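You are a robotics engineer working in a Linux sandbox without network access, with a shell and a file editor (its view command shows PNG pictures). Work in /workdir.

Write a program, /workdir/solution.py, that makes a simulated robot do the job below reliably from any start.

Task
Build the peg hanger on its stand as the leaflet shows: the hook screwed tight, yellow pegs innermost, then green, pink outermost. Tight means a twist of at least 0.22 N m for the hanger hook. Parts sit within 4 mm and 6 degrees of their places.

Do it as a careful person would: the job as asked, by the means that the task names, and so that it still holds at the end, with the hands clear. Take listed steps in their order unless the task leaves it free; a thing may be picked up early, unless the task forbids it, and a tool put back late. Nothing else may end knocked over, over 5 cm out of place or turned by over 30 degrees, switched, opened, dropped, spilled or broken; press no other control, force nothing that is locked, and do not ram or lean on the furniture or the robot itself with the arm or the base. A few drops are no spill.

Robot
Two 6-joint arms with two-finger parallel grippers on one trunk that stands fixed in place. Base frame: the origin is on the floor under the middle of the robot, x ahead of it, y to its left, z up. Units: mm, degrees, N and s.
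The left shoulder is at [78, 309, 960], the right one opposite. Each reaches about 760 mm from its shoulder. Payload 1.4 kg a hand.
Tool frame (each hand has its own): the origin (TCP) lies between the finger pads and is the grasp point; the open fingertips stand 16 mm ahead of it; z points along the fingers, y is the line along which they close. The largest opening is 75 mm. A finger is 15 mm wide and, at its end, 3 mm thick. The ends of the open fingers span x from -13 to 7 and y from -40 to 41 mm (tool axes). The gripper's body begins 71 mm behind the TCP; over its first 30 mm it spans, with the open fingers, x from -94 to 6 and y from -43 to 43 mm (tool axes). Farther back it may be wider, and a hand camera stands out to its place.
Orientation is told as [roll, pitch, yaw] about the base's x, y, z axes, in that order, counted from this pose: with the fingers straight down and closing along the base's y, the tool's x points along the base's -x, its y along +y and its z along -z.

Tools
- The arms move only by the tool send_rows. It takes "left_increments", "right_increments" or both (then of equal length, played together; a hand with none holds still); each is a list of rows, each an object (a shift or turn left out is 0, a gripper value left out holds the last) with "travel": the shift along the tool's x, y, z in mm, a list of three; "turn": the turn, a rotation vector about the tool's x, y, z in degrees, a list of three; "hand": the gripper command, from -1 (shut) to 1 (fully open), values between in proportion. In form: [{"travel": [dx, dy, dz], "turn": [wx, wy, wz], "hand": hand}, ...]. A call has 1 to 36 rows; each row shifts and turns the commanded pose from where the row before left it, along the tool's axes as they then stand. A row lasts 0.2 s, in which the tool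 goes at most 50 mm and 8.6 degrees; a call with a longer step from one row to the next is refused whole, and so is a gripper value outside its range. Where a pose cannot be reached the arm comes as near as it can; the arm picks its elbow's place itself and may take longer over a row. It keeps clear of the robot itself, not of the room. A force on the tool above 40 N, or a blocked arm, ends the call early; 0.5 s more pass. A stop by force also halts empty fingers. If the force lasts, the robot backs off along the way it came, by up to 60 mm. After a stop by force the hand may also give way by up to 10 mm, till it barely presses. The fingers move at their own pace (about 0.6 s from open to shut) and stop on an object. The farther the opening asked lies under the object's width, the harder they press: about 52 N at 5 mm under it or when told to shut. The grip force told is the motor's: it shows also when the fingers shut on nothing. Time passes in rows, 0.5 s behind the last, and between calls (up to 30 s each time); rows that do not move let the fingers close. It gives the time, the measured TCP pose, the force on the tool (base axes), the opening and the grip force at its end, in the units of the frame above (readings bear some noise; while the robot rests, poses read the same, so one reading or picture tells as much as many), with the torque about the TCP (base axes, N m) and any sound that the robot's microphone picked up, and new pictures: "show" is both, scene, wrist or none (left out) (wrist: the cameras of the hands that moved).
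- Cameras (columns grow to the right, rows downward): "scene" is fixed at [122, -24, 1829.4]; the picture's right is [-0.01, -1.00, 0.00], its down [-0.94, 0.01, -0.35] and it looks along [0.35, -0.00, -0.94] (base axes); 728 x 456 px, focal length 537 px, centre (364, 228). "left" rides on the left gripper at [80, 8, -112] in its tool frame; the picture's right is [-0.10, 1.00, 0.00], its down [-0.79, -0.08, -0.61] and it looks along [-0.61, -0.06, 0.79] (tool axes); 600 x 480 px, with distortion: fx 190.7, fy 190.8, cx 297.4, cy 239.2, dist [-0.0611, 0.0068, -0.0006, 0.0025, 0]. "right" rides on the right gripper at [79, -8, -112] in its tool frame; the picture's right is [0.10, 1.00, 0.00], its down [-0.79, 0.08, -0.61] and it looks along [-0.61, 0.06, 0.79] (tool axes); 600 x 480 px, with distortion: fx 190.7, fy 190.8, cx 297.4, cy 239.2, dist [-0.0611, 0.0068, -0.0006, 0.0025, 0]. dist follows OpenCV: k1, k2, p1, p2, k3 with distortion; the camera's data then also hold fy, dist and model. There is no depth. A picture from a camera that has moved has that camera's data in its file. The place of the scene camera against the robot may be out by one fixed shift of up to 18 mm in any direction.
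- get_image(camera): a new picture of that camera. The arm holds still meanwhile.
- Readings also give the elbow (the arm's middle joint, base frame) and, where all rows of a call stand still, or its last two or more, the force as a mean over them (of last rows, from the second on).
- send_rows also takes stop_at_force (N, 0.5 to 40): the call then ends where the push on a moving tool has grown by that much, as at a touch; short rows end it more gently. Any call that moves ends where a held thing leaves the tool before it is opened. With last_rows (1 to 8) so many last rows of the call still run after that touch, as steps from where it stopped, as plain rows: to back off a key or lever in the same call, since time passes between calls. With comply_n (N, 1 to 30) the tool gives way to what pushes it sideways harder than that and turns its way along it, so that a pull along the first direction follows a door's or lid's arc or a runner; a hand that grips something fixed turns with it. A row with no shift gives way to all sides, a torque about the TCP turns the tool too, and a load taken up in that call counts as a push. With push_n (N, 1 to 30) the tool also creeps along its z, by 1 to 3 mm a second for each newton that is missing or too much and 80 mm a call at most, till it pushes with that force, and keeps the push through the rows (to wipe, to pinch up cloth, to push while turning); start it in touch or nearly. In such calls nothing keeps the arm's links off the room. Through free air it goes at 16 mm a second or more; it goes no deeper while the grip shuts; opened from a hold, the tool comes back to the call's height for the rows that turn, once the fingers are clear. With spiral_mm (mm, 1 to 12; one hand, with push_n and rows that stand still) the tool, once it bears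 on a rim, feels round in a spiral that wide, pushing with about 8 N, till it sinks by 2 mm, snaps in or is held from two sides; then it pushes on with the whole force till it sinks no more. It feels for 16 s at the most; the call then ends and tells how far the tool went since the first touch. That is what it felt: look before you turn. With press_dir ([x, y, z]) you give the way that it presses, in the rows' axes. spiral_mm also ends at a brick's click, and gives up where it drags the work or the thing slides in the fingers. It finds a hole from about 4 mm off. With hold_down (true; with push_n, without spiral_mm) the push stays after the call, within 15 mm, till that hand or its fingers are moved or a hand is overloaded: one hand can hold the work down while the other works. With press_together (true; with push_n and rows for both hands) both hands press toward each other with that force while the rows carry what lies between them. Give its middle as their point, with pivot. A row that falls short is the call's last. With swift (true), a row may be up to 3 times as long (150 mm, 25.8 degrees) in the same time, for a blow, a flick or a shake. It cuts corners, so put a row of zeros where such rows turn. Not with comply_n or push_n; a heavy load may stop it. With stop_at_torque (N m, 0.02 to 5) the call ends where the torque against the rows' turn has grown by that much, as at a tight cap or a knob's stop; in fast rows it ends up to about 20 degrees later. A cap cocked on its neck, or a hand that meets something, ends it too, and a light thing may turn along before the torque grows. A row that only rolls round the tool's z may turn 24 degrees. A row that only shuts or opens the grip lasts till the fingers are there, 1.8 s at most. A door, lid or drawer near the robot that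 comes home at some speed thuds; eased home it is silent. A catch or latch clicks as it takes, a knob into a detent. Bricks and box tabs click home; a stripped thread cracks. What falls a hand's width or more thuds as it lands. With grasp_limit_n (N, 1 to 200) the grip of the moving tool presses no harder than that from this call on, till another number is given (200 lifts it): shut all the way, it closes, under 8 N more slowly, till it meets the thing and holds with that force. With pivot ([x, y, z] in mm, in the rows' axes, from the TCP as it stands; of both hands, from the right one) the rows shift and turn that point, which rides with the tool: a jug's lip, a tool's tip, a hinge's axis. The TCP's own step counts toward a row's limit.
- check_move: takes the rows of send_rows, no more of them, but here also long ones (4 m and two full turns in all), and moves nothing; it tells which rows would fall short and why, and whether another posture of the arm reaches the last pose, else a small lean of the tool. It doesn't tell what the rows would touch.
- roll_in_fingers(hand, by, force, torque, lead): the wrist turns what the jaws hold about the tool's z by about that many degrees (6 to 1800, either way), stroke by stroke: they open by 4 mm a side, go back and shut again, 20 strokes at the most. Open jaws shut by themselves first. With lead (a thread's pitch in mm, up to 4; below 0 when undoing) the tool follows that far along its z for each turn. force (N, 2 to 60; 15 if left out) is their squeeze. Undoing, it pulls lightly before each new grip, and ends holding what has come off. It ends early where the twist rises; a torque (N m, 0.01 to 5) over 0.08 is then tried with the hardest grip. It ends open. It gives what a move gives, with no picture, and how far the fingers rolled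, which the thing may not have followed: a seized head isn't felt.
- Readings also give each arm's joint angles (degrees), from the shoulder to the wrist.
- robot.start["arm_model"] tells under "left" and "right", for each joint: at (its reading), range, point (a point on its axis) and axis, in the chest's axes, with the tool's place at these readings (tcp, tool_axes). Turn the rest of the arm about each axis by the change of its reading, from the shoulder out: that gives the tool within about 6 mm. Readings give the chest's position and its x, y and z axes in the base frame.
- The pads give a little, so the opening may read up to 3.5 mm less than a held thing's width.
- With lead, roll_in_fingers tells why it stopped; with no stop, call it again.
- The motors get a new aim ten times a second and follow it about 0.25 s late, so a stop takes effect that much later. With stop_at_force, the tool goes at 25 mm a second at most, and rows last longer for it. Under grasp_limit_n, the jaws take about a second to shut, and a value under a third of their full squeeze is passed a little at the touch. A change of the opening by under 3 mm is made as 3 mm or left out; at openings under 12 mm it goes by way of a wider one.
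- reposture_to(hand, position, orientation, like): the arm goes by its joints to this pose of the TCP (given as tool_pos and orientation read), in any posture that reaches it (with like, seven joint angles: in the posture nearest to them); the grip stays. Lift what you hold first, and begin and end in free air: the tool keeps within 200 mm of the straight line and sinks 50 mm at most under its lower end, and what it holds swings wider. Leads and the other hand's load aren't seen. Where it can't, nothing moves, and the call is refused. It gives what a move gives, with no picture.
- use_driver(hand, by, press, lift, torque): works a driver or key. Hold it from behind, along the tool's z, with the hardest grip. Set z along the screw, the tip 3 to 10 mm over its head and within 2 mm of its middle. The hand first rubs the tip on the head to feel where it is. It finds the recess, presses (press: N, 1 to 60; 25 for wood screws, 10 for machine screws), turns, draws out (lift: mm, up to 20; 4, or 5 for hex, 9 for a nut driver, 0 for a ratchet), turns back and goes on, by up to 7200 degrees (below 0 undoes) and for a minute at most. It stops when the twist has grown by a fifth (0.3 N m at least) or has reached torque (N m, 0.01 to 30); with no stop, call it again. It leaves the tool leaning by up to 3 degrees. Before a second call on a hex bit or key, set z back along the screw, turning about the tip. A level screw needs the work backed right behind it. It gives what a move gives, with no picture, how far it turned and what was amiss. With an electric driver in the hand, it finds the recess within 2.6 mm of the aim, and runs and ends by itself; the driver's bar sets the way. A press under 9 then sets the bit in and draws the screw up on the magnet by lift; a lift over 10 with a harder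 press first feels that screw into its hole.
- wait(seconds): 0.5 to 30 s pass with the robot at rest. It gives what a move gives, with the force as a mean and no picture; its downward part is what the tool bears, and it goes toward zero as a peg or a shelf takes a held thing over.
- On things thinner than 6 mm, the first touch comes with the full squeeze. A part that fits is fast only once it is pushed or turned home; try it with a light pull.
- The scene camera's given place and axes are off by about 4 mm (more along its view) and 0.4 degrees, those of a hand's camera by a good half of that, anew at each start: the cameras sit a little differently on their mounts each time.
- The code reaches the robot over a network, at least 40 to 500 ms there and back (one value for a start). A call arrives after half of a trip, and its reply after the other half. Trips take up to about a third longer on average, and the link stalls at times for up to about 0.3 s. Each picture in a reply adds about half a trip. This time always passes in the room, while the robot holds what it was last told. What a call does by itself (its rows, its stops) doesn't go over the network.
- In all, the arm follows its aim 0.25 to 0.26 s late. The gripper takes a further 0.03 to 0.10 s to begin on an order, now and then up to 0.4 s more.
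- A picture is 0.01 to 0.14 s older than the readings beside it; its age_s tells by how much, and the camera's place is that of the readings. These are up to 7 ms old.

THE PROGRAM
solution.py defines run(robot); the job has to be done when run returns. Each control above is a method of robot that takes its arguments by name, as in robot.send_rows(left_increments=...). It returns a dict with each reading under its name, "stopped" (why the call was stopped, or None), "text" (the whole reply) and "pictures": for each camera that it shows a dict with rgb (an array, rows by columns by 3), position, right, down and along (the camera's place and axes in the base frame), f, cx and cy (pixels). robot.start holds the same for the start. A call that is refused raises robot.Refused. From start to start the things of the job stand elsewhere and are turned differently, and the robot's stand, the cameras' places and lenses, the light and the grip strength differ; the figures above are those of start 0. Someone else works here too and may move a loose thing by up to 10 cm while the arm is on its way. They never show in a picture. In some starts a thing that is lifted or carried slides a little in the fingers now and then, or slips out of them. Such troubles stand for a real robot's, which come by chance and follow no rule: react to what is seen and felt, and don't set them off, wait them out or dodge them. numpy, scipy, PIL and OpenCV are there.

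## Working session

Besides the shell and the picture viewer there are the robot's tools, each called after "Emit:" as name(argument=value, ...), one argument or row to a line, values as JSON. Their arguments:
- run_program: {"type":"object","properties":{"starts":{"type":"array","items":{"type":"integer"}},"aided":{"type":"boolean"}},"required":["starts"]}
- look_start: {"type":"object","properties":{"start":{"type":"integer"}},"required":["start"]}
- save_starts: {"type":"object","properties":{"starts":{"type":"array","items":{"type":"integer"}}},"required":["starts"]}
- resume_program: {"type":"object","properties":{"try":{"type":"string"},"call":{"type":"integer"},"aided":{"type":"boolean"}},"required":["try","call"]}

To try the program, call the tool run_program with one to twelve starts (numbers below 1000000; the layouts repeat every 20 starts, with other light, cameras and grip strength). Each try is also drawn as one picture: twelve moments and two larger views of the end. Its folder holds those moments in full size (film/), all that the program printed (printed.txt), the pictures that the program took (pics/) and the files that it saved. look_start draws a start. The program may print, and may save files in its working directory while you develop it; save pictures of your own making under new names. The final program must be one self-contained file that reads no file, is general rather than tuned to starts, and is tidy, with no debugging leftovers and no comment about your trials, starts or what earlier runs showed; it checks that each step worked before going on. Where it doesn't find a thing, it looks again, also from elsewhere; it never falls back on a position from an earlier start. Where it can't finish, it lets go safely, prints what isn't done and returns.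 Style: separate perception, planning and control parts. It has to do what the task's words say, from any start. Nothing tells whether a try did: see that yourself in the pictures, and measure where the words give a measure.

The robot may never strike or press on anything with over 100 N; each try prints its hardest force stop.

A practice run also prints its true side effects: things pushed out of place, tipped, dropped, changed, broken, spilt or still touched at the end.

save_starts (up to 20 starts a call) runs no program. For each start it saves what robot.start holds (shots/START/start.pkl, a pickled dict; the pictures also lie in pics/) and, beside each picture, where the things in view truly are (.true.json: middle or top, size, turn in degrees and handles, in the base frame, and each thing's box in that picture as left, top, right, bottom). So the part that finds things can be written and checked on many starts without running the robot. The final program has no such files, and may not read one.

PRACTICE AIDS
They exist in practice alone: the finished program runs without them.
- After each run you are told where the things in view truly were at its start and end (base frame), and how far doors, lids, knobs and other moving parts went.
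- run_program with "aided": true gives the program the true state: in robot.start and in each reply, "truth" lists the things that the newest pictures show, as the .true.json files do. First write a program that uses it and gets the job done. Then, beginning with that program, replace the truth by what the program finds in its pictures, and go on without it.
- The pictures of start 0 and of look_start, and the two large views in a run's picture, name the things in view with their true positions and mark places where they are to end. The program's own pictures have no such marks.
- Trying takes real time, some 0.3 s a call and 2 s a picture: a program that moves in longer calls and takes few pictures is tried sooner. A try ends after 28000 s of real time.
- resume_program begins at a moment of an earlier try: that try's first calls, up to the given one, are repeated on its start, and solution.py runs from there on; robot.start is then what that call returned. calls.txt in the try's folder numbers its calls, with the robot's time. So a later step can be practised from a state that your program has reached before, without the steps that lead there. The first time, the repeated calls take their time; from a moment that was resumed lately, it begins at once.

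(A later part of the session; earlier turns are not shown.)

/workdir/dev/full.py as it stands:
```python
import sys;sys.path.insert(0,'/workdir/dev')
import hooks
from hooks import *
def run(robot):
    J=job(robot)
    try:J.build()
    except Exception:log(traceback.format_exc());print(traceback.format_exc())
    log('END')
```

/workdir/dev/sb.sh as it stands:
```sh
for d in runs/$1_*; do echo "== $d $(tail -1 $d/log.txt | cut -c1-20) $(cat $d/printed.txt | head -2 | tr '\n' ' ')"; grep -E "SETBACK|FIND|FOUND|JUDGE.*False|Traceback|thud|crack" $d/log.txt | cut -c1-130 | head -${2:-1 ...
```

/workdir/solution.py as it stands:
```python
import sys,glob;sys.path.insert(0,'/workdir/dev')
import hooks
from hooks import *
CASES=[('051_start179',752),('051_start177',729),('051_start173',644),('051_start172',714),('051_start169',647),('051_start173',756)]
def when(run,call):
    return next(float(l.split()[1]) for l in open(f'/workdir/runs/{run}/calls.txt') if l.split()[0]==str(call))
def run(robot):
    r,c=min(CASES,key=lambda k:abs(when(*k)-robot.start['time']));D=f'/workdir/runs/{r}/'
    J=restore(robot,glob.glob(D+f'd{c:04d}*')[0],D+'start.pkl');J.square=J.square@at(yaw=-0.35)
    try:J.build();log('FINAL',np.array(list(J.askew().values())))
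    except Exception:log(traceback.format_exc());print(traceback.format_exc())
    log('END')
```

```bash
cd /workdir && grep -vE "  miss|INSPECT|JUDGE" runs/053_start179/log.txt | cut -c1-200 | grep -vE "see #[0-9]+ .*peg.*peg.*peg"
```

```text
[0] DUMP d0000_check_the_hanger_1 call 0 real 758 cpu 1
[2115] DUMP d0012_set_the_hanger_square_1 call 12 real 780 cpu 12
[2115] TRUE UP [np.float64(0.49622176696576564), np.float64(1.1650086865269387), np.float64(1.0048298649569338), np.float64(-2.0365085242174796)]
   see #5 | stand 0.79/0.5/156 1.0 X1 | arm 0.81/0.6/159 1.6 X2 | peg 0.81/0.8/128 0.6 X1 | arm 0.79/0.2/74 0.5 X2 | arm 0.94/0.2/96 1.5 X3 | arm 0.66/0.4/55 0.2 X0 | hub 0.86/0.4/70 0.3 X1
[2135] pick [ 14.47  12.91 -37.29   0.16   0.     0.01] [ 0.62  0.08 -0.73  0.    0.    0.  ]
   see #6 | stand 0.72/0.6/206 0.5 X1 | arm 0.87/0.6/179 1.3 X1 | peg 0.84/0.9/138 1.1 X3 | arm 0.77/0.1/26 1.8 X9 | arm 0.95/0.2/85 1.1 X4 | arm - | hub 0.81/0.4/87 0.4 X1
[2139] pick [ 1.49  1.67 -1.85  0.09 -0.33 -0.06] [ 1.52  0.87 -0.51  0.    0.    0.  ]
   see #7 | stand 0.73/0.6/210 1.0 X1 | arm 0.86/0.6/181 0.2 X1 | peg 0.85/0.9/143 0.4 X2 | arm 0.77/0.1/28 1.1 X3 | arm 0.92/0.2/85 0.9 X3 | arm - | hub 0.86/0.4/88 0.4 X1
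[2143] pick [ 1.66  0.45  0.74  0.09 -0.37 -0.07] [ 1.5   0.69 -0.66  0.    0.    0.  ]
[2146] shut 22.50 22.20
[2146] tie [-0.39  0.7   0.42]
   see #8 | stand 0.70/0.6/211 0.2 X1 | arm 0.86/0.6/179 0.5 X1 | arm 0.66/0.1/26 1.1 X2 | arm 0.94/0.2/87 0.8 X3 | arm - | hub 0.85/0.4/88 0.4 X1 | peg 0.93/0.8/128 1.1 X1
[2146] askew -0.97 0.73 2.87 [1.5  0.81 0.63]
[2149] tie [1.37 0.05 0.69]
   see #9 | stand 0.74/0.5/185 2.3 X3 | arm 0.86/0.6/200 1.0 X1 | arm 0.85/0.1/29 2.1 X2 | arm 0.97/0.1/79 1.2 X2 | arm - | hub 0.83/0.4/95 0.5 X1 | peg 0.94/0.7/123 0.7 X0
[2149] askew 2.13 3.21 1.08 [0.33 0.41 0.74]
[2152] tie [0.38 1.44 0.52]
   see #10 | stand 0.73/0.5/180 1.2 X1 | arm 0.84/0.6/211 0.7 X2 | arm - | arm 0.97/0.1/73 0.5 X1 | arm - | hub 0.84/0.5/99 0.3 X0 | peg 0.90/0.7/120 0.7 X0
[2152] askew 2.94 3.00 -2.97 [0.45 0.53 1.28]
[2156] tie [1.51 0.05 1.65]
   see #11 | stand 0.72/0.5/193 0.7 X1 | arm 0.81/0.6/192 0.6 X1 | arm 0.76/0.1/28 2.0 X2 | arm 0.95/0.1/79 1.4 X2 | arm - | hub 0.86/0.5/95 0.2 X0 | peg 0.89/0.8/125 0.4 X0
[2156] askew 1.56 1.18 -1.37 [-1.49 -1.42  0.64]
[2160] tie [-0.78 -1.24  0.86]
   see #12 | stand 0.72/0.6/204 0.2 X5 | arm 0.87/0.6/191 0.6 X1 | arm 0.81/0.1/27 2.2 X5 | arm 0.90/0.2/88 0.6 X1 | arm - | hub 0.84/0.4/88 0.8 X3 | peg 0.94/0.8/128 0.3 X0
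[2160] askew -0.28 -0.57 0.42 [ 0.17 -0.92  0.9 ]
[2163] tie [ 2.13 -0.22  3.57]
   see #13 | stand 0.71/0.5/191 1.2 X2 | arm 0.90/0.6/191 0.4 X0 | arm 0.77/0.1/29 1.5 X3 | arm 0.95/0.2/85 0.5 X1 | arm - | hub 0.86/0.5/92 0.7 X3 | peg 0.92/0.7/124 0.1 X0
[2163] askew 0.45 0.27 -0.36 [-1.24 -0.8  -1.93]
[2166] tie [ 0.65 -0.97  1.18]
   see #14 | stand 0.77/0.6/200 0.8 X2 | arm 0.86/0.6/186 0.3 X0 | arm 0.84/0.1/27 1.4 X2 | arm 0.97/0.2/87 0.4 X1 | arm - | hub 0.86/0.4/90 1.0 X3 | peg 0.94/0.8/128 0.3 X0
[2166] askew 0.37 0.08 -0.23 [-1.3  -1.1   0.75]
   see #15 | stand 0.79/0.5/153 1.6 X2 | arm 0.81/0.6/171 0.6 X0 | peg 0.83/0.8/118 4.4 X4 | arm 0.47/0.2/55 2.3 X7 | arm 0.88/0.2/89 0.3 X0 | arm 0.74/0.5/68 1.0 X0 | hub 0.89/0.4/72 0.3 X1
[2173] PLACED pink peg [ 2.68  1.27 -0.48  0.49 -1.95  2.15]
[2173] DUMP d0038_check_the_hanger_2 call 38 real 821 cpu 18
[2222] FINAL [-0.24 -0.09 -0.15 -0.23]
[2222] END
```

```bash
cd /workdir && cp -r src src_054 && cp dev/full.py solution.py
```

```text
(no output)
```

Emit:
run_program(
  starts=[188,189,190,191,192,193,194,195,196,197,199,201],
)

```text
start 188: the program ran to its end; ended at 644 s after 231 calls; force stops 0; side effects: sock arm1 is still touched; picture: runs/054_start188/film.png
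truly, at the start (base frame, mm): hanger hub middle [698.0, 226.0, 765.0], turned -108.0 degrees; hanger arm middle [379.0, 240.0, 761.0], turned -67.0 degrees; hanger arm middle [425.0, 260.0, 761.0], turned -67.0 degrees; hanger arm middle [471.0, 279.0, 761.0], turned -67.0 degrees; hanger arm middle [517.0, 299.0, 761.0], turned -67.0 degrees; hanging peg middle [510.0, -369.0, 797.0], turned -90.0 degrees; hanging peg middle [460.0, -231.0, 797.0], turned -90.0 degrees; hanging peg middle [460.0, -369.0, 797.0], turned -90.0 degrees; hanging peg middle [560.0, -369.0, 797.0], turned -90.0 degrees; hanging peg middle [460.0, -323.0, 797.0], turned -90.0 degrees; hanging peg middle [510.0, -277.0, 797.0], turned -90.0 degrees; hanging peg middle [560.0, -231.0, 797.0], turned -90.0 degrees; hanging peg middle [510.0, -231.0, 797.0], turned -90.0 degrees; hanging peg middle [560.0, -277.0, 797.0], turned -90.0 degrees; hanging peg middle [560.0, -323.0, 797.0], turned -90.0 degrees; hanging peg middle [460.0, -277.0, 797.0], turned -90.0 degrees
truly, at the end (base frame, mm): hanger hub middle [535.0, 0.0, 850.0], turned -135.0 degrees; hanger arm middle [379.0, 240.0, 761.0], turned -67.0 degrees; hanger arm middle [432.0, -502.0, 786.0], turned -28.0 degrees; hanger arm middle [473.0, 62.0, 846.0], turned 135.0 degrees; hanger arm middle [597.0, -62.0, 846.0], turned -45.0 degrees; hanging peg middle [510.0, -370.0, 797.0], turned -104.0 degrees; hanging peg middle [460.0, -231.0, 797.0], turned -90.0 degrees; hanging peg middle [460.0, -369.0, 797.0], turned -90.0 degrees; hanging peg middle [560.0, -369.0, 797.0], turned -91.0 degrees; hanging peg middle [460.0, -323.0, 797.0], turned -90.0 degrees; hanging peg middle [510.0, -278.0, 797.0], turned -100.0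 degrees; hanging peg middle [560.0, -231.0, 797.0], turned -90.0 degrees; hanging peg middle [510.0, -231.0, 797.0], turned -88.0 degrees; hanging peg middle [560.0, -277.0, 797.0], turned -90.0 degrees; hanging peg middle [560.0, -323.0, 797.0], turned -90.0 degrees; hanging peg middle [460.0, -277.0, 797.0], turned -90.0 degrees
Cannot put the arms into the hub: the arm did not get there.
Not done: put the arms into the hub
Not done: check the arms
Not done: put the hook on the hub
Not done: screw the hook tight
Not done: hang the yellow pegs
Not done: hang the green pegs
Not done: hang the pink pegs
Not done: check the hanger
Not done: set the hanger square

start 189: the program ran to its end; ended at 2236 s after 778 calls; force stops 0; side effects: none; picture: runs/054_start189/film.png
truly, at the start (base frame, mm): hanger hub middle [718.0, 238.0, 765.0], turned -112.0 degrees; hanger arm middle [402.0, 309.0, 761.0], turned -117.0 degrees; hanger arm middle [446.0, 286.0, 761.0], turned -117.0 degrees; hanger arm middle [491.0, 263.0, 761.0], turned -117.0 degrees; hanger arm middle [535.0, 240.0, 761.0], turned -117.0 degrees; hanging peg middle [510.0, -369.0, 797.0], turned -90.0 degrees; hanging peg middle [460.0, -231.0, 797.0], turned -90.0 degrees; hanging peg middle [460.0, -369.0, 797.0], turned -90.0 degrees; hanging peg middle [560.0, -369.0, 797.0], turned -90.0 degrees; hanging peg middle [460.0, -323.0, 797.0], turned -90.0 degrees; hanging peg middle [510.0, -277.0, 797.0], turned -90.0 degrees; hanging peg middle [560.0, -231.0, 797.0], turned -90.0 degrees; hanging peg middle [510.0, -231.0, 797.0], turned -90.0 degrees; hanging peg middle [560.0, -277.0, 797.0], turned -90.0 degrees; hanging peg middle [560.0, -323.0, 797.0], turned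 -90.0 degrees; hanging peg middle [460.0, -277.0, 797.0], turned -90.0 degrees
truly, at the end (base frame, mm): hanger hub middle [535.0, 0.0, 850.0], turned -135.0 degrees; hanger arm middle [472.0, -62.0, 848.0], turned -135.0 degrees; hanger arm middle [597.0, -62.0, 848.0], turned -45.0 degrees; hanger arm middle [597.0, 62.0, 848.0], turned 45.0 degrees; hanger arm middle [472.0, 62.0, 848.0], turned 135.0 degrees; hanging peg middle [582.0, -48.0, 830.0], turned -71.0 degrees; hanging peg middle [583.0, 49.0, 830.0], turned -82.0 degrees; hanging peg middle [486.0, 48.0, 830.0], turned -89.0 degrees; hanging peg middle [486.0, -48.0, 830.0], turned -90.0 degrees; hanging peg middle [611.0, -77.0, 830.0], turned -12.0 degrees; hanging peg middle [458.0, -76.0, 830.0], turned -102.0 degrees; hanging peg middle [458.0, 76.0, 830.0], turned -106.0 degrees; hanging peg middle [611.0, 77.0, 830.0], turned -103.0 degrees; hanging peg middle [429.0, 104.0, 830.0], turned -121.0 degrees; hanging peg middle [639.0, -105.0, 830.0], turned -106.0 degrees; hanging peg middle [639.0, 106.0, 830.0], turned -101.0 degrees

start 190: the program ran to its end; ended at 2243 s after 789 calls; force stops 0; side effects: none; picture: runs/054_start190/film.png
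truly, at the start (base frame, mm): hanger hub middle [536.0, 104.0, 765.0], turned -84.0 degrees; hanger arm middle [394.0, 306.0, 761.0], turned -85.0 degrees; hanger arm middle [444.0, 310.0, 761.0], turned -85.0 degrees; hanger arm middle [493.0, 314.0, 761.0], turned -85.0 degrees; hanger arm middle [543.0, 318.0, 761.0], turned -85.0 degrees; hanging peg middle [510.0, -369.0, 797.0], turned -90.0 degrees; hanging peg middle [460.0, -231.0, 797.0], turned -90.0 degrees; hanging peg middle [460.0, -369.0, 797.0], turned -90.0 degrees; hanging peg middle [560.0, -369.0, 797.0], turned -90.0 degrees; hanging peg middle [460.0, -323.0, 797.0], turned -90.0 degrees; hanging peg middle [510.0, -277.0, 797.0], turned -90.0 degrees; hanging peg middle [560.0, -231.0, 797.0], turned -90.0 degrees; hanging peg middle [510.0, -231.0, 797.0], turned -90.0 degrees; hanging peg middle [560.0, -277.0, 797.0], turned -90.0 degrees; hanging peg middle [560.0, -323.0, 797.0], turned -90.0 degrees; hanging peg middle [460.0, -277.0, 797.0], turned -90.0 degrees
truly, at the end (base frame, mm): hanger hub middle [535.0, 0.0, 850.0], turned -135.0 degrees; hanger arm middle [473.0, -62.0, 848.0], turned -135.0 degrees; hanger arm middle [597.0, 62.0, 848.0], turned 45.0 degrees; hanger arm middle [472.0, 62.0, 848.0], turned 136.0 degrees; hanger arm middle [597.0, -62.0, 848.0], turned -45.0 degrees; hanging peg middle [583.0, -48.0, 830.0], turned -67.0 degrees; hanging peg middle [583.0, 49.0, 830.0], turned -89.0 degrees; hanging peg middle [486.0, 48.0, 830.0], turned -75.0 degrees; hanging peg middle [487.0, -48.0, 830.0], turned -122.0 degrees; hanging peg middle [457.0, 76.0, 830.0], turned -86.0 degrees; hanging peg middle [459.0, -76.0, 830.0], turned -43.0 degrees; hanging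 peg middle [610.0, -77.0, 830.0], turned -89.0 degrees; hanging peg middle [612.0, 77.0, 830.0], turned -109.0 degrees; hanging peg middle [639.0, -106.0, 830.0], turned -62.0 degrees; hanging peg middle [429.0, 104.0, 830.0], turned -89.0 degrees; hanging peg middle [639.0, 105.0, 830.0], turned -89.0 degrees

start 191: the program ran to its end; ended at 2488 s after 905 calls; force stops 0; side effects: none; picture: runs/054_start191/film.png
truly, at the start (base frame, mm): hanger hub middle [596.0, 220.0, 765.0], turned -91.0 degrees; hanger arm middle [361.0, 341.0, 761.0], turned -93.0 degrees; hanger arm middle [411.0, 339.0, 761.0], turned -93.0 degrees; hanger arm middle [461.0, 337.0, 761.0], turned -93.0 degrees; hanger arm middle [511.0, 334.0, 761.0], turned -93.0 degrees; hanging peg middle [510.0, -369.0, 797.0], turned -90.0 degrees; hanging peg middle [460.0, -231.0, 797.0], turned -90.0 degrees; hanging peg middle [460.0, -369.0, 797.0], turned -90.0 degrees; hanging peg middle [560.0, -369.0, 797.0], turned -90.0 degrees; hanging peg middle [460.0, -323.0, 797.0], turned -90.0 degrees; hanging peg middle [510.0, -277.0, 797.0], turned -90.0 degrees; hanging peg middle [560.0, -231.0, 797.0], turned -90.0 degrees; hanging peg middle [510.0, -231.0, 797.0], turned -90.0 degrees; hanging peg middle [560.0, -277.0, 797.0], turned -90.0 degrees; hanging peg middle [560.0, -323.0, 797.0], turned -90.0 degrees; hanging peg middle [460.0, -277.0, 797.0], turned -90.0 degrees
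truly, at the end (base frame, mm): hanger hub middle [535.0, 0.0, 850.0], turned -135.0 degrees; hanger arm middle [473.0, 62.0, 848.0], turned 135.0 degrees; hanger arm middle [598.0, 62.0, 848.0], turned 45.0 degrees; hanger arm middle [472.0, -61.0, 848.0], turned -136.0 degrees; hanger arm middle [596.0, -63.0, 848.0], turned -46.0 degrees; hanging peg middle [486.0, -47.0, 830.0], turned -137.0 degrees; hanging peg middle [584.0, 48.0, 830.0], turned -107.0 degrees; hanging peg middle [487.0, 49.0, 830.0], turned -76.0 degrees; hanging peg middle [583.0, -49.0, 830.0], turned -93.0 degrees; hanging peg middle [459.0, 76.0, 830.0], turned -91.0 degrees; hanging peg middle [457.0, -75.0, 830.0], turned -72.0 degrees; hanging peg middle [611.0, -78.0, 830.0], turned -106.0 degrees; hanging peg middle [612.0, 76.0, 830.0], turned -135.0 degrees; hanging peg middle [430.0, 105.0, 830.0], turned -120.0 degrees; hanging peg middle [638.0, -106.0, 830.0], turned -107.0 degrees; hanging peg middle [641.0, 104.0, 830.0], turned -92.0 degrees

start 192: the program ran to its end; ended at 2300 s after 803 calls; force stops 0; side effects: none; picture: runs/054_start192/film.png
truly, at the start (base frame, mm): hanger hub middle [653.0, 266.0, 765.0], turned -107.0 degrees; hanger arm middle [397.0, 194.0, 761.0], turned -88.0 degrees; hanger arm middle [447.0, 196.0, 761.0], turned -88.0 degrees; hanger arm middle [497.0, 198.0, 761.0], turned -88.0 degrees; hanger arm middle [547.0, 200.0, 761.0], turned -88.0 degrees; hanging peg middle [510.0, -369.0, 797.0], turned -90.0 degrees; hanging peg middle [460.0, -231.0, 797.0], turned -90.0 degrees; hanging peg middle [460.0, -369.0, 797.0], turned -90.0 degrees; hanging peg middle [560.0, -369.0, 797.0], turned -90.0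 degrees; hanging peg middle [460.0, -323.0, 797.0], turned -90.0 degrees; hanging peg middle [510.0, -277.0, 797.0], turned -90.0 degrees; hanging peg middle [560.0, -231.0, 797.0], turned -90.0 degrees; hanging peg middle [510.0, -231.0, 797.0], turned -90.0 degrees; hanging peg middle [560.0, -277.0, 797.0], turned -90.0 degrees; hanging peg middle [560.0, -323.0, 797.0], turned -90.0 degrees; hanging peg middle [460.0, -277.0, 797.0], turned -90.0 degrees
truly, at the end (base frame, mm): hanger hub middle [535.0, 0.0, 850.0], turned -135.0 degrees; hanger arm middle [473.0, 62.0, 848.0], turned 135.0 degrees; hanger arm middle [597.0, -62.0, 848.0], turned -45.0 degrees; hanger arm middle [598.0, 62.0, 848.0], turned 45.0 degrees; hanger arm middle [472.0, -61.0, 848.0], turned -136.0 degrees; hanging peg middle [584.0, -49.0, 830.0], turned -103.0 degrees; hanging peg middle [584.0, 48.0, 830.0], turned -87.0 degrees; hanging peg middle [487.0, -47.0, 830.0], turned -85.0 degrees; hanging peg middle [487.0, 48.0, 830.0], turned -55.0 degrees; hanging peg middle [457.0, -75.0, 830.0], turned -90.0 degrees; hanging peg middle [611.0, -77.0, 830.0], turned -13.0 degrees; hanging peg middle [459.0, 76.0, 830.0], turned -57.0 degrees; hanging peg middle [612.0, 75.0, 830.0], turned -105.0 degrees; hanging peg middle [430.0, 104.0, 830.0], turned -74.0 degrees; hanging peg middle [640.0, -105.0, 830.0], turned -90.0 degrees; hanging peg middle [641.0, 104.0, 830.0], turned -87.0 degrees

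start 193: the program ran to its end; ended at 2669 s after 1014 calls; force stops 0; side effects: none; picture: runs/054_start193/film.png
truly, at the start (base frame, mm): hanger hub middle [691.0, 239.0, 765.0], turned -93.0 degrees; hanger arm middle [400.0, 203.0, 761.0], turned -74.0 degrees; hanger arm middle [448.0, 217.0, 761.0], turned -74.0 degrees; hanger arm middle [496.0, 231.0, 761.0], turned -74.0 degrees; hanger arm middle [544.0, 245.0, 761.0], turned -74.0 degrees; hanging peg middle [510.0, -369.0, 797.0], turned -90.0 degrees; hanging peg middle [460.0, -231.0, 797.0], turned -90.0 degrees; hanging peg middle [460.0, -369.0, 797.0], turned -90.0 degrees; hanging peg middle [560.0, -369.0, 797.0], turned -90.0 degrees; hanging peg middle [460.0, -323.0, 797.0], turned -90.0 degrees; hanging peg middle [510.0, -277.0, 797.0], turned -90.0 degrees; hanging peg middle [560.0, -231.0, 797.0], turned -90.0 degrees; hanging peg middle [510.0, -231.0, 797.0], turned -90.0 degrees; hanging peg middle [560.0, -277.0, 797.0], turned -90.0 degrees; hanging peg middle [560.0, -323.0, 797.0], turned -90.0 degrees; hanging peg middle [460.0, -277.0, 797.0], turned -90.0 degrees
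truly, at the end (base frame, mm): hanger hub middle [535.0, 0.0, 850.0], turned -134.0 degrees; hanger arm middle [473.0, -62.0, 848.0], turned -135.0 degrees; hanger arm middle [597.0, -62.0, 848.0], turned -45.0 degrees; hanger arm middle [596.0, 63.0, 848.0], turned 46.0 degrees; hanger arm middle [472.0, 61.0, 848.0], turned 135.0 degrees; hanging peg middle [487.0, 47.0, 830.0], turned -106.0 degrees; hanging peg middle [582.0, 49.0, 830.0], turned -86.0 degrees; hanging peg middle [488.0, -48.0, 830.0], turned -150.0 degrees; hanging peg middle [583.0, -47.0, 830.0], turned -91.0 degrees; hanging peg middle [460.0, -77.0, 830.0], turned -170.0 degrees; hanging peg middle [611.0, -76.0, 830.0], turned -119.0 degrees; hanging peg middle [458.0, 75.0, 830.0], turned -91.0 degrees; hanging peg middle [611.0, 78.0, 830.0], turned -99.0 degrees; hanging peg middle [432.0, -105.0, 830.0], turned -137.0 degrees; hanging peg middle [640.0, -104.0, 830.0], turned -44.0 degrees; hanging peg middle [638.0, 107.0, 830.0], turned -90.0 degrees

start 194: the program ran to its end; ended at 2556 s after 874 calls; force stops 0; side effects: none; picture: runs/054_start194/film.png
truly, at the start (base frame, mm): hanger hub middle [695.0, 260.0, 765.0], turned -82.0 degrees; hanger arm middle [384.0, 160.0, 761.0], turned -67.0 degrees; hanger arm middle [430.0, 180.0, 761.0], turned -67.0 degrees; hanger arm middle [477.0, 199.0, 761.0], turned -67.0 degrees; hanger arm middle [523.0, 218.0, 761.0], turned -67.0 degrees; hanging peg middle [510.0, -369.0, 797.0], turned -90.0 degrees; hanging peg middle [460.0, -231.0, 797.0], turned -90.0 degrees; hanging peg middle [460.0, -369.0, 797.0], turned -90.0 degrees; hanging peg middle [560.0, -369.0, 797.0], turned -90.0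 degrees; hanging peg middle [460.0, -323.0, 797.0], turned -90.0 degrees; hanging peg middle [510.0, -277.0, 797.0], turned -90.0 degrees; hanging peg middle [560.0, -231.0, 797.0], turned -90.0 degrees; hanging peg middle [510.0, -231.0, 797.0], turned -90.0 degrees; hanging peg middle [560.0, -277.0, 797.0], turned -90.0 degrees; hanging peg middle [560.0, -323.0, 797.0], turned -90.0 degrees; hanging peg middle [460.0, -277.0, 797.0], turned -90.0 degrees
truly, at the end (base frame, mm): hanger hub middle [535.0, 0.0, 850.0], turned -135.0 degrees; hanger arm middle [473.0, -62.0, 848.0], turned -135.0 degrees; hanger arm middle [597.0, -63.0, 848.0], turned -46.0 degrees; hanger arm middle [598.0, 62.0, 848.0], turned 45.0 degrees; hanger arm middle [473.0, 62.0, 848.0], turned 135.0 degrees; hanging peg middle [583.0, -48.0, 830.0], turned -74.0 degrees; hanging peg middle [584.0, 48.0, 830.0], turned -90.0 degrees; hanging peg middle [487.0, 48.0, 830.0], turned -74.0 degrees; hanging peg middle [487.0, -48.0, 830.0], turned -94.0 degrees; hanging peg middle [459.0, 76.0, 830.0], turned -59.0 degrees; hanging peg middle [611.0, -77.0, 830.0], turned -14.0 degrees; hanging peg middle [459.0, -76.0, 830.0], turned -58.0 degrees; hanging peg middle [612.0, 76.0, 830.0], turned -106.0 degrees; hanging peg middle [430.0, -104.0, 830.0], turned 33.0 degrees; hanging peg middle [639.0, -106.0, 830.0], turned -43.0 degrees; hanging peg middle [641.0, 105.0, 830.0], turned -102.0 degrees

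start 195: the program ran to its end; ended at 2571 s after 929 calls; force stops 0; side effects: none; picture: runs/054_start195/film.png
truly, at the start (base frame, mm): hanger hub middle [660.0, 101.0, 765.0], turned -94.0 degrees; hanger arm middle [416.0, 307.0, 761.0], turned -103.0 degrees; hanger arm middle [465.0, 295.0, 761.0], turned -103.0 degrees; hanger arm middle [514.0, 284.0, 761.0], turned -103.0 degrees; hanger arm middle [562.0, 273.0, 761.0], turned -103.0 degrees; hanging peg middle [510.0, -369.0, 797.0], turned -90.0 degrees; hanging peg middle [460.0, -231.0, 797.0], turned -90.0 degrees; hanging peg middle [460.0, -369.0, 797.0], turned -90.0 degrees; hanging peg middle [560.0, -369.0, 797.0], turned -90.0 degrees; hanging peg middle [460.0, -323.0, 797.0], turned -90.0 degrees; hanging peg middle [510.0, -277.0, 797.0], turned -90.0 degrees; hanging peg middle [560.0, -231.0, 797.0], turned -90.0 degrees; hanging peg middle [510.0, -231.0, 797.0], turned -90.0 degrees; hanging peg middle [560.0, -277.0, 797.0], turned -90.0 degrees; hanging peg middle [560.0, -323.0, 797.0], turned -90.0 degrees; hanging peg middle [460.0, -277.0, 797.0], turned -90.0 degrees
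truly, at the end (base frame, mm): hanger hub middle [535.0, 0.0, 850.0], turned -135.0 degrees; hanger arm middle [472.0, 62.0, 848.0], turned 136.0 degrees; hanger arm middle [597.0, 63.0, 848.0], turned 45.0 degrees; hanger arm middle [596.0, -62.0, 848.0], turned -46.0 degrees; hanger arm middle [473.0, -62.0, 848.0], turned -135.0 degrees; hanging peg middle [583.0, -48.0, 830.0], turned -75.0 degrees; hanging peg middle [583.0, 49.0, 830.0], turned -87.0 degrees; hanging peg middle [487.0, -48.0, 830.0], turned -70.0 degrees; hanging peg middle [487.0, 48.0, 830.0], turned -76.0 degrees; hanging peg middle [458.0, -76.0, 830.0], turned -87.0 degrees; hanging peg middle [611.0, -77.0, 830.0], turned -76.0 degrees; hanging peg middle [458.0, 75.0, 830.0], turned -106.0 degrees; hanging peg middle [611.0, 77.0, 830.0], turned -103.0 degrees; hanging peg middle [429.0, 105.0, 830.0], turned -58.0 degrees; hanging peg middle [639.0, -105.0, 830.0], turned -109.0 degrees; hanging peg middle [639.0, 105.0, 830.0], turned -103.0 degrees

start 196: the program ran to its end; ended at 2333 s after 796 calls; force stops 0; side effects: none; picture: runs/054_start196/film.png
truly, at the start (base frame, mm): hanger hub middle [549.0, 135.0, 765.0], turned -90.0 degrees; hanger arm middle [404.0, 348.0, 761.0], turned -110.0 degrees; hanger arm middle [451.0, 331.0, 761.0], turned -110.0 degrees; hanger arm middle [499.0, 315.0, 761.0], turned -110.0 degrees; hanger arm middle [546.0, 298.0, 761.0], turned -110.0 degrees; hanging peg middle [510.0, -369.0, 797.0], turned -90.0 degrees; hanging peg middle [460.0, -231.0, 797.0], turned -90.0 degrees; hanging peg middle [460.0, -369.0, 797.0], turned -90.0 degrees; hanging peg middle [560.0, -369.0, 797.0], turned -90.0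 degrees; hanging peg middle [460.0, -323.0, 797.0], turned -90.0 degrees; hanging peg middle [510.0, -277.0, 797.0], turned -90.0 degrees; hanging peg middle [560.0, -231.0, 797.0], turned -90.0 degrees; hanging peg middle [510.0, -231.0, 797.0], turned -90.0 degrees; hanging peg middle [560.0, -277.0, 797.0], turned -90.0 degrees; hanging peg middle [560.0, -323.0, 797.0], turned -90.0 degrees; hanging peg middle [460.0, -277.0, 797.0], turned -90.0 degrees
truly, at the end (base frame, mm): hanger hub middle [535.0, 0.0, 850.0], turned -134.0 degrees; hanger arm middle [597.0, 63.0, 848.0], turned 46.0 degrees; hanger arm middle [598.0, -60.0, 848.0], turned -43.0 degrees; hanger arm middle [472.0, 61.0, 848.0], turned 136.0 degrees; hanger arm middle [473.0, -63.0, 848.0], turned -134.0 degrees; hanging peg middle [584.0, -46.0, 830.0], turned -73.0 degrees; hanging peg middle [582.0, 49.0, 830.0], turned -84.0 degrees; hanging peg middle [485.0, 48.0, 830.0], turned -75.0 degrees; hanging peg middle [488.0, -48.0, 830.0], turned -107.0 degrees; hanging peg middle [457.0, 75.0, 830.0], turned 3.0 degrees; hanging peg middle [459.0, -77.0, 830.0], turned -86.0 degrees; hanging peg middle [613.0, -75.0, 830.0], turned -87.0 degrees; hanging peg middle [610.0, 77.0, 830.0], turned -104.0 degrees; hanging peg middle [431.0, -106.0, 830.0], turned -87.0 degrees; hanging peg middle [642.0, -102.0, 830.0], turned -137.0 degrees; hanging peg middle [639.0, 106.0, 830.0], turned -105.0 degrees

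start 197: the program ran to its end; ended at 2404 s after 848 calls; force stops 0; side effects: none; picture: runs/054_start197/film.png
truly, at the start (base frame, mm): hanger hub middle [782.0, 181.0, 765.0], turned -89.0 degrees; hanger arm middle [372.0, 231.0, 761.0], turned -111.0 degrees; hanger arm middle [418.0, 213.0, 761.0], turned -111.0 degrees; hanger arm middle [465.0, 195.0, 761.0], turned -111.0 degrees; hanger arm middle [512.0, 177.0, 761.0], turned -111.0 degrees; hanging peg middle [510.0, -369.0, 797.0], turned -90.0 degrees; hanging peg middle [460.0, -231.0, 797.0], turned -90.0 degrees; hanging peg middle [460.0, -369.0, 797.0], turned -90.0 degrees; hanging peg middle [560.0, -369.0, 797.0], turned -90.0 degrees; hanging peg middle [460.0, -323.0, 797.0], turned -90.0 degrees; hanging peg middle [510.0, -277.0, 797.0], turned -90.0 degrees; hanging peg middle [560.0, -231.0, 797.0], turned -90.0 degrees; hanging peg middle [510.0, -231.0, 797.0], turned -90.0 degrees; hanging peg middle [560.0, -277.0, 797.0], turned -90.0 degrees; hanging peg middle [560.0, -323.0, 797.0], turned -90.0 degrees; hanging peg middle [460.0, -277.0, 797.0], turned -90.0 degrees
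truly, at the end (base frame, mm): hanger hub middle [535.0, 0.0, 850.0], turned -135.0 degrees; hanger arm middle [472.0, -62.0, 848.0], turned -136.0 degrees; hanger arm middle [472.0, 62.0, 848.0], turned 135.0 degrees; hanger arm middle [598.0, 61.0, 848.0], turned 44.0 degrees; hanger arm middle [597.0, -61.0, 848.0], turned -44.0 degrees; hanging peg middle [583.0, -48.0, 830.0], turned -75.0 degrees; hanging peg middle [584.0, 47.0, 830.0], turned -105.0 degrees; hanging peg middle [486.0, -48.0, 830.0], turned -89.0 degrees; hanging peg middle [486.0, 48.0, 830.0], turned 0.0 degrees; hanging peg middle [457.0, -76.0, 830.0], turned -75.0 degrees; hanging peg middle [458.0, 77.0, 830.0], turned -73.0 degrees; hanging peg middle [612.0, -76.0, 830.0], turned -106.0 degrees; hanging peg middle [613.0, 75.0, 830.0], turned -103.0 degrees; hanging peg middle [429.0, -104.0, 830.0], turned -119.0 degrees; hanging peg middle [429.0, 105.0, 830.0], turned -65.0 degrees; hanging peg middle [641.0, 103.0, 830.0], turned -107.0 degrees

start 199: the program ran to its end; ended at 2167 s after 756 calls; force stops 0; side effects: none; picture: runs/054_start199/film.png
truly, at the start (base frame, mm): hanger hub middle [692.0, 205.0, 765.0], turned -109.0 degrees; hanger arm middle [409.0, 189.0, 761.0], turned -51.0 degrees; hanger arm middle [448.0, 220.0, 761.0], turned -51.0 degrees; hanger arm middle [486.0, 252.0, 761.0], turned -51.0 degrees; hanger arm middle [525.0, 284.0, 761.0], turned -51.0 degrees; hanging peg middle [510.0, -369.0, 797.0], turned -90.0 degrees; hanging peg middle [460.0, -231.0, 797.0], turned -90.0 degrees; hanging peg middle [460.0, -369.0, 797.0], turned -90.0 degrees; hanging peg middle [560.0, -369.0, 797.0], turned -90.0 degrees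; hanging peg middle [460.0, -323.0, 797.0], turned -90.0 degrees; hanging peg middle [510.0, -277.0, 797.0], turned -90.0 degrees; hanging peg middle [560.0, -231.0, 797.0], turned -90.0 degrees; hanging peg middle [510.0, -231.0, 797.0], turned -90.0 degrees; hanging peg middle [560.0, -277.0, 797.0], turned -90.0 degrees; hanging peg middle [560.0, -323.0, 797.0], turned -90.0 degrees; hanging peg middle [460.0, -277.0, 797.0], turned -90.0 degrees
truly, at the end (base frame, mm): hanger hub middle [535.0, 0.0, 851.0], turned -135.0 degrees; hanger arm middle [598.0, 62.0, 846.0], turned 45.0 degrees; hanger arm middle [598.0, -62.0, 846.0], turned -45.0 degrees; hanger arm middle [458.0, -57.0, 762.0], turned -163.0 degrees; hanger arm middle [473.0, 62.0, 846.0], turned 135.0 degrees; hanging peg middle [510.0, -369.0, 797.0], turned -90.0 degrees; hanging peg middle [460.0, -231.0, 797.0], turned -90.0 degrees; hanging peg middle [460.0, -369.0, 797.0], turned -90.0 degrees; hanging peg middle [560.0, -369.0, 797.0], turned -90.0 degrees; hanging peg middle [460.0, -323.0, 797.0], turned -90.0 degrees; hanging peg middle [510.0, -277.0, 797.0], turned -90.0 degrees; hanging peg middle [560.0, -231.0, 797.0], turned -90.0 degrees; hanging peg middle [510.0, -231.0, 797.0], turned -90.0 degrees; hanging peg middle [560.0, -277.0, 797.0], turned -90.0 degrees; hanging peg middle [560.0, -323.0, 797.0], turned -90.0 degrees; hanging peg middle [460.0, -277.0, 797.0], turned -90.0 degrees
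Cannot put the arms into the hub: the blue arm did not stay where it was put.
Not done: put the arms into the hub
Not done: check the arms
Not done: put the hook on the hub
Not done: screw the hook tight
Not done: hang the yellow pegs
Not done: hang the green pegs
Not done: hang the pink pegs
Not done: check the hanger
Not done: set the hanger square

start 201: the program ran to its end; ended at 2239 s after 815 calls; force stops 0; side effects: none; picture: runs/054_start201/film.png
truly, at the start (base frame, mm): hanger hub middle [725.0, 240.0, 765.0], turned -89.0 degrees; hanger arm middle [396.0, 242.0, 761.0], turned -86.0 degrees; hanger arm middle [446.0, 246.0, 761.0], turned -86.0 degrees; hanger arm middle [496.0, 250.0, 761.0], turned -86.0 degrees; hanger arm middle [545.0, 254.0, 761.0], turned -86.0 degrees; hanging peg middle [510.0, -369.0, 797.0], turned -90.0 degrees; hanging peg middle [460.0, -231.0, 797.0], turned -90.0 degrees; hanging peg middle [460.0, -369.0, 797.0], turned -90.0 degrees; hanging peg middle [560.0, -369.0, 797.0], turned -90.0 degrees; hanging peg middle [460.0, -323.0, 797.0], turned -90.0 degrees; hanging peg middle [510.0, -277.0, 797.0], turned -90.0 degrees; hanging peg middle [560.0, -231.0, 797.0], turned -90.0 degrees; hanging peg middle [510.0, -231.0, 797.0], turned -90.0 degrees; hanging peg middle [560.0, -277.0, 797.0], turned -90.0 degrees; hanging peg middle [560.0, -323.0, 797.0], turned -90.0 degrees; hanging peg middle [460.0, -277.0, 797.0], turned -90.0 degrees
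truly, at the end (base frame, mm): hanger hub middle [534.0, 0.0, 850.0], turned -45.0 degrees; hanger arm middle [472.0, -62.0, 848.0], turned -135.0 degrees; hanger arm middle [597.0, 62.0, 848.0], turned 45.0 degrees; hanger arm middle [472.0, 62.0, 848.0], turned 135.0 degrees; hanger arm middle [596.0, -63.0, 848.0], turned -46.0 degrees; hanging peg middle [582.0, -48.0, 830.0], turned -78.0 degrees; hanging peg middle [582.0, 48.0, 830.0], turned -87.0 degrees; hanging peg middle [486.0, 49.0, 830.0], turned -96.0 degrees; hanging peg middle [486.0, -49.0, 830.0], turned -127.0 degrees; hanging peg middle [458.0, -77.0, 830.0], turned -87.0 degrees; hanging peg middle [458.0, 77.0, 830.0], turned 0.0 degrees; hanging peg middle [610.0, -78.0, 830.0], turned -46.0 degrees; hanging peg middle [611.0, 77.0, 830.0], turned -135.0 degrees; hanging peg middle [430.0, 105.0, 830.0], turned -76.0 degrees; hanging peg middle [638.0, -107.0, 830.0], turned -108.0 degrees; hanging peg middle [639.0, 105.0, 830.0], turned -87.0 degrees
```

```bash
cd /workdir && bash dev/sb.sh 054 7 | cut -c1-150; awk '/PLAN blue/{n++} n>=3' runs/054_start188/log.txt | grep -vE "^   see" | cut -c1-210 | sed -n 1,60p
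```

```text
== runs/054_start188 [644] END Cannot put the arms into the hub: the arm did not get there. Not done: put the arms into the hub 
[462] SETBACK the blue arm does not go in
[477] SETBACK the arm did not get there
[487] SETBACK the arm did not get there
[498] SETBACK the arm did not get there
[504] SETBACK the arm did not get there
[509] SETBACK the arm did not get there
[515] SETBACK the arm did not get there
== runs/054_start189 [2236] END 
== runs/054_start190 [2243] END 
== runs/054_start191 [2488] END 
== runs/054_start192 [2300] END 
== runs/054_start193 [2669] END 
== runs/054_start194 [2556] END 
== runs/054_start195 [2571] END 
== runs/054_start196 [2333] END 
== runs/054_start197 [2404] END 
== runs/054_start199 [2167] END Cannot put the arms into the hub: the blue arm did not stay where it was put. Not done: put the arms into the hub 
[289] SETBACK stopped in row 28 (left hand): the held thing left the tool; the commanded pose is now the measured one
[289] FIND ['blue arm']
[302] FOUND blue arm [ 443.99 -121.75  760.54] [-0.03  0.01  1.  ] -14.00 
[314] SETBACK the blue arm has moved
[572] TEXT right ['heard: thud']
[575] SETBACK the blue arm did not stay where it was put
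[575] FIND ['blue arm']
== runs/054_start201 [2239] END 
[278] PLAN blue arm left -5.11 29.80 [424.41 260.2  776.42] [400.   -40.   759.77] False [ 0.03  0.03 -1.  ]
[286]   miss left [ 1.23  0.78  0.6   0.23 -0.62  0.2 ] [0.36 0.01 0.91] [  4.86  27.43 107.53  40.71  80.46 -66.97]
[286] pick [  3.31  -2.36 -39.2    0.17  -0.73   0.21] [ 0.11  0.01 -0.    0.    0.03 -0.  ]
[291]   miss left [-1.46  0.45 -1.89  0.05 -0.03  0.21] [0.75 0.25 1.06] [  5.35  32.02 109.65  33.95  80.48 -66.46]
[291] pick [-1.1  -0.21 -6.58  0.03 -0.11  0.14] [ 0.15 -0.01  0.01  0.02  0.08  0.  ]
[295]   miss left [-0.76 -0.13 -0.66  0.08 -0.09 -0.07] [0.25 0.37 0.41] [  5.36  32.71 109.92  33.03  80.49 -66.45]
[295] pick [-0.28 -0.08 -0.41  0.07 -0.18  0.01] [ 0.2  -0.01  0.    0.04  0.14 -0.  ]
[298] shut 28.70 29.80
[301] grip [-0.26  0.1   0.53 -0.03 -0.04  0.07]
[313]   miss left [ 0.05 -1.29  0.37 -0.24 -0.35  0.18] [ 0.03 -0.02  0.09] [43.34 55.98 62.47 61.63 90.94 82.83]
[326] PLACED blue arm [ 1.93 -0.15  0.52 -0.43 -0.27 -0.02]
[326] DUMP d0117_put_the_arms_into_the_hub_4 call 117 real 283 cpu 40
[326] PLAN blue arm right -1.38 19.70 [401.93 -40.15 760.29] [597.96  63.25 861.86] True [ 0.46  0.45 -0.77]
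[339]   miss left [-2.9  -0.83  0.95  0.14  0.02  0.1 ] [-0. -0.  0.] [-55.   5.  95.  80.  90.   0.]
[347]   miss right [-0.88 -0.34 -0.17 -0.08  0.11  0.04] [0.01 0.27 0.1 ] [ 35.    18.62 130.96  -0.93  85.22 -15.37]
[347] pick [  5.76   8.97 -37.61   0.29   0.15   0.03] [-0.36  0.47 -0.03  0.28  0.01 -0.12]
[352]   miss right [ 1.39  1.    1.2   0.19 -0.25 -0.03] [-0.41  0.02 -0.02] [ 35.36  26.27 130.09  -8.01  85.18 -14.84]
[352] pick [ 0.63  1.85 -3.57  0.18 -0.32  0.07] [-0.42  0.53  0.04  0.31 -0.06 -0.14]
[356]   miss right [-0.37  0.96 -0.17  0.15  0.04  0.12] [0.17 0.4  0.44] [ 35.43  27.21 130.32  -9.28  85.24 -14.79]
[356] pick [-0.78  0.64  0.24  0.08  0.05  0.03] [-0.46  0.47  0.12  0.36 -0.06 -0.14]
[359] shut 19.20 19.70
[363] grip [ 0.31  0.32 -0.8   0.64 -0.43 -0.39]
[372]   miss right [ 0.12  1.6   2.71  0.2  -0.34  0.17] [-0.    0.01  0.  ] [ 31.47  52.18  54.12  34.07  81.1  -16.93]
[377]   miss right [ 2.44  0.96  5.2   0.32 -0.8   0.1 ] [0.06 0.83 1.39] [ 30.36  46.36  74.06  10.98  78.28 -14.56]
[380]   miss right [ 0.54  1.46  1.7   0.48 -0.59  0.1 ] [0.99 1.13 3.25] [ 30.36  46.36  74.06  10.98  78.28 -14.56]
[380] hover [-0.17 -0.61 25.87] [ 0.58  0.53 -0.77]
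[385] sink 0 [ 4.41  0.18 16.71] [ 0.58 -0.02  0.41] [ 0.86 -0.53  0.01 -0.27 -0.1  -0.63]
[388] sink 0 [ 4.22 -0.06 17.04] [ 0.63 -0.32  0.49] [ 1.3  -0.92  0.02 -0.38 -0.12 -0.97]
[392] sink 1 [ 4.17  0.1  17.28] [ 0.63 -0.42 -0.11] [ 1.07 -0.62  0.04 -0.41 -0.09 -0.7 ]
[397]   miss right [-0.96  1.36 -0.39  0.18 -0.28  0.15] [1.08 1.51 3.55] [ 30.56  46.07  74.2   11.77  78.97 -15.21]
[400]   miss right [-0.16 -0.04  0.01  0.3  -0.29  0.12] [0.75 1.79 3.23] [ 30.56  46.07  74.2   11.77  78.97 -15.21]
[400] hover [ 0.09 -0.52 27.23] [-0.08  0.31 -0.27]
[404] sink 0 [ 4.25  0.15 17.17] [ 0.71 -0.17  2.08] [ 0.12 -0.11  0.1  -0.02 -0.04 -0.09]
[408] sink 0 [ 3.91  0.17 17.37] [ 0.7  -0.24  2.15] [-0.04 -0.07  0.19 -0.   -0.09 -0.01]
[412] sink 1 [ 4.16  0.02 17.39] [ 0.8  -0.43 -1.79] [ 0.05  0.05 -0.07 -0.18 -0.01 -0.06]
[417]   miss right [ 0.83  0.36  1.47  0.32 -0.54  0.19] [0.67 1.68 3.04] [ 30.67  46.05  74.21  11.82  79.22 -15.55]
[417] hover [-0.85 -0.18 25.69] [-0.26  0.52 -0.57]
[421] sink 0 [ 2.65  0.13 18.22] [ 0.54 -0.36  0.27] [ 0.15 -0.24  0.09  0.07 -0.   -0.21]
[425] sink 0 [ 2.6   0.56 18.38] [ 0.77 -0.47  0.28] [ 0.16 -0.25  0.02  0.05  0.02 -0.25]
[428] sink 1 [ 4.66  0.08 16.96] [ 0.62 -0.21  0.62] [ 0.71 -0.76 -0.1  -0.07  0.01 -0.71]
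[433]   miss right [-0.07  1.24  1.31  0.31 -0.26  0.35] [0.83 1.67 3.23] [ 30.69  45.96  74.38  11.66  79.49 -15.26]
[433] hover [-0.7  -1.23 25.68] [-0.22  0.47 -0.75]
[438] sink 0 [ 3.27  0.85 18.11] [ 0.72 -0.4   3.76] [-0.29  0.22  0.01  0.06  0.05  0.26]
[441] sink 0 [ 4.31  1.11 17.44] [ 0.83 -0.55  4.01] [-0.2   0.26 -0.09 -0.02  0.05  0.19]
[446] sink 1 [ 0.63 -1.99 19.34] [ 0.62 -0.43 -3.4 ] [ 0.52 -0.35 -0.44 -0.18  0.18 -0.38]
[450]   miss right [-0.45  2.06  1.26  0.33 -0.34  0.21] [0.77 1.87 3.36] [ 30.71  46.08  74.14  11.92  79.48 -15.5 ]
[454]   miss right [ 1.45  0.76  1.16  0.13 -0.61  0.14] [0.64 2.24 3.48] [ 30.71  46.08  74.14  11.92  79.48 -15.5 ]
[454] hover [-1.31 -0.28 25.72] [-0.26  0.71 -0.73]
[458] sink 0 [ 4.69  0.63 16.84] [ 0.35 -0.19 -0.01] [-0.09  0.16 -0.05 -0.01  0.06  0.11]
[462] sink 0 [ 5.09  0.33 16.52] [ 0.44 -0.23 -0.13] [-0.33  0.33  0.1   0.07 -0.    0.25]
[462] SETBACK the blue arm does not go in
[462] DUMP d0171_put_the_arms_into_the_hub_5 call 171 real 408 cpu 55
[466] PLAN blue arm right -6.77 19.90 [598.8   66.42 896.73] [400.   -80.   759.77] False [ 0.16  0.65 -0.74]
[477]   miss right [-22.18 -16.53 -25.66  -5.52   5.86  -1.91] [0.02 0.15 0.13] [ 14.65  23.8  130.71   2.04  53.89 -58.93]
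[477] SETBACK the arm did not get there
[477] DUMP d0173_put_the_arms_into_the_hub_6 call 173 real 425 cpu 59
[477] PLAN blue arm right -6.77 19.90 [416.9  -75.26 822.98] [ 440.   -120.    759.77] False [ 0.65 -0.16 -0.74]
[487]   miss right [-22.78 -13.02 -23.05  -2.98   6.34   1.11] [0.03 0.2  0.19] [ 42.48  24.83 129.29  -0.07 123.82  43.24]
[487] SETBACK the arm did not get there
[487] DUMP d0175_put_the_arms_into_the_hub_7 call 175 real 435 cpu 61
```

```bash
cd /workdir && awk '/\[466\] PLAN/{n++} n>=1' runs/054_start188/log.txt | grep -vE "^   see|DUMP" | cut -c1-190 | sed -n '5,16p'; echo ...; tail -8 runs/054_start188/log.txt | cut -c1-190; grep -E "see #" runs/054_start188/log.txt | tail -22 | cut -c1-190 | awk 'NR%3==0'; cat dev/vw.py | head -30
```

```text
[487]   miss right [-22.78 -13.02 -23.05  -2.98   6.34   1.11] [0.03 0.2  0.19] [ 42.48  24.83 129.29  -0.07 123.82  43.24]
[487] SETBACK the arm did not get there
[498]   miss right [-13.92   4.69 -10.85   1.37   3.06  -0.37] [0. 0. 0.] [-27.56  16.46 126.69   6.79  90.74  -6.54]
[498] SETBACK the arm did not get there
[504]   miss right [-12.32   5.19 -10.65   1.37   3.06  -0.27] [0. 0. 0.] [-27.56  16.46 126.69   6.79  90.74  -6.54]
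[504] SETBACK the arm did not get there
[509]   miss right [-13.42   5.69 -10.45   1.52   3.21  -0.12] [0. 0. 0.] [-27.56  16.46 126.69   6.79  90.74  -6.54]
[509] SETBACK the arm did not get there
[515]   miss right [-13.52   5.79  -9.95   1.51   3.43  -0.07] [0. 0. 0.] [-27.56  16.46 126.69   6.79  90.74  -6.54]
[515] SETBACK the arm did not get there
[520]   miss right [-13.32   5.99  -9.95   1.48   3.34  -0.07] [0. 0. 0.] [-27.56  16.46 126.69   6.79  90.74  -6.54]
[520] SETBACK the arm did not get there
...
[627] SETBACK the arm did not get there
[633]   miss right [-11.72   6.09  -9.25   1.39   2.83   0.08] [0. 0. 0.] [-27.56  16.46 126.69   6.79  90.74  -6.54]
[633] SETBACK the arm did not get there
[638]   miss right [-12.12   5.39  -9.15   1.42   2.93  -0.02] [0. 0. 0.] [-27.56  16.46 126.69   6.79  90.74  -6.54]
[638] SETBACK the arm did not get there
[644]   miss right [-12.22   4.99  -8.95   1.39   2.84  -0.12] [0. 0. 0.] [-27.56  16.46 126.69   6.79  90.74  -6.54]
[644] SETBACK the arm did not get there
[644] END
   see #52 | stand 0.86/0.2/75 1.6 X1 | hub 0.86/0.7/171 1.0 X4 | arm 0.82/0.9/422 2.3 X6 | arm 0.78/0.9/357 1.8 X7 | arm 0.74/0.6/67 1.3 X358
   see #55 | stand 0.84/0.3/134 1.3 X13 | hub 0.89/0.8/189 0.6 X2 | arm 0.90/0.8/369 0.7 X3 | arm 0.78/0.9/382 1.0 X2 | arm 0.64/0.4/45 0.6 X0
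   see #58 | stand 0.83/0.3/132 1.9 X10 | hub 0.88/0.8/193 0.5 X1 | arm 0.86/0.8/371 0.4 X2 | arm 0.85/0.9/372 0.3 X3 | arm 0.68/0.6/49 0.2 X1
   see #61 | stand 0.85/0.3/120 1.1 X7 | hub 0.82/0.8/187 0.6 X1 | arm 0.84/0.9/392 0.5 X1 | arm 0.82/0.9/377 0.2 X1 | arm 0.72/0.6/63 0.1 X1
   see #64 | stand 0.85/0.3/131 1.0 X6 | hub 0.84/0.8/192 0.5 X1 | arm 0.88/0.8/375 0.2 X1 | arm 0.88/0.9/378 0.2 X0 | arm 0.64/0.6/48 0.3 X1
   see #67 | stand 0.87/0.3/132 0.5 X3 | hub 0.86/0.8/189 0.3 X0 | arm 0.86/0.8/369 0.4 X1 | arm 0.84/0.9/346 1.3 X3 | arm 0.80/0.6/49 0.4 X1
   see #70 | stand 0.85/0.3/130 0.8 X3 | hub 0.88/0.8/192 0.3 X0 | arm 0.89/0.8/372 0.2 X0 | arm 0.83/0.9/376 0.2 X0 | arm 0.53/0.6/56 0.6 X1
"""usage: vw.py cols scale crop dir n n n...  (n: overlay, nr: raw), crop in 1x upright pixels"""
import sys;sys.path.insert(0,'/workdir/dev')
from lib import *
cols,sc=int(sys.argv[1]),float(sys.argv[2]);c=[int(x) for x in sys.argv[3].split(',')];ims=[];D=sys.argv[4]
for n in sys.argv[5:]:
    if '.' in n:im=cv2.imread(f'{D}/{n}')[...,::-1];im=cv2.resize(im,None,fx=sc,fy=sc,interpolation=cv2.INTER_CUBIC)
    else:
        v,d=loadview(f"{D}/v{int(n.rstrip('r')):03d}.pkl");im=cv2.resize(d['rgb'],None,fx=sc,fy=sc,interpolation=cv2.INTER_CUBIC)
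        for i,(name,col,M,h,u) in enumerate(d['things']):
            if u and n[-1]!='r':
                for p in v.project(apply(M,Matcher(v,PARTS[name],col,screens_of(d,i)).features(M).points)):cv2.circle(im,tuple(np.round(((p+.5)*sc-.5)*16).astype(int)),10,(255,0,0),-1,cv2.LINE_AA,4)
        if v.camera!='scene':im=im[::-1,::-1]
    im=np.ascontiguousarray(im[int(c[1]*sc):int(c[3]*sc),int(c[0]*sc):int(c[2]*sc)]);cv2.putText(im,n,(3,14),0,.5,(255,0,0),1);ims.append(im)
tile(ims,cols,'/workdir/v/a.png')
```

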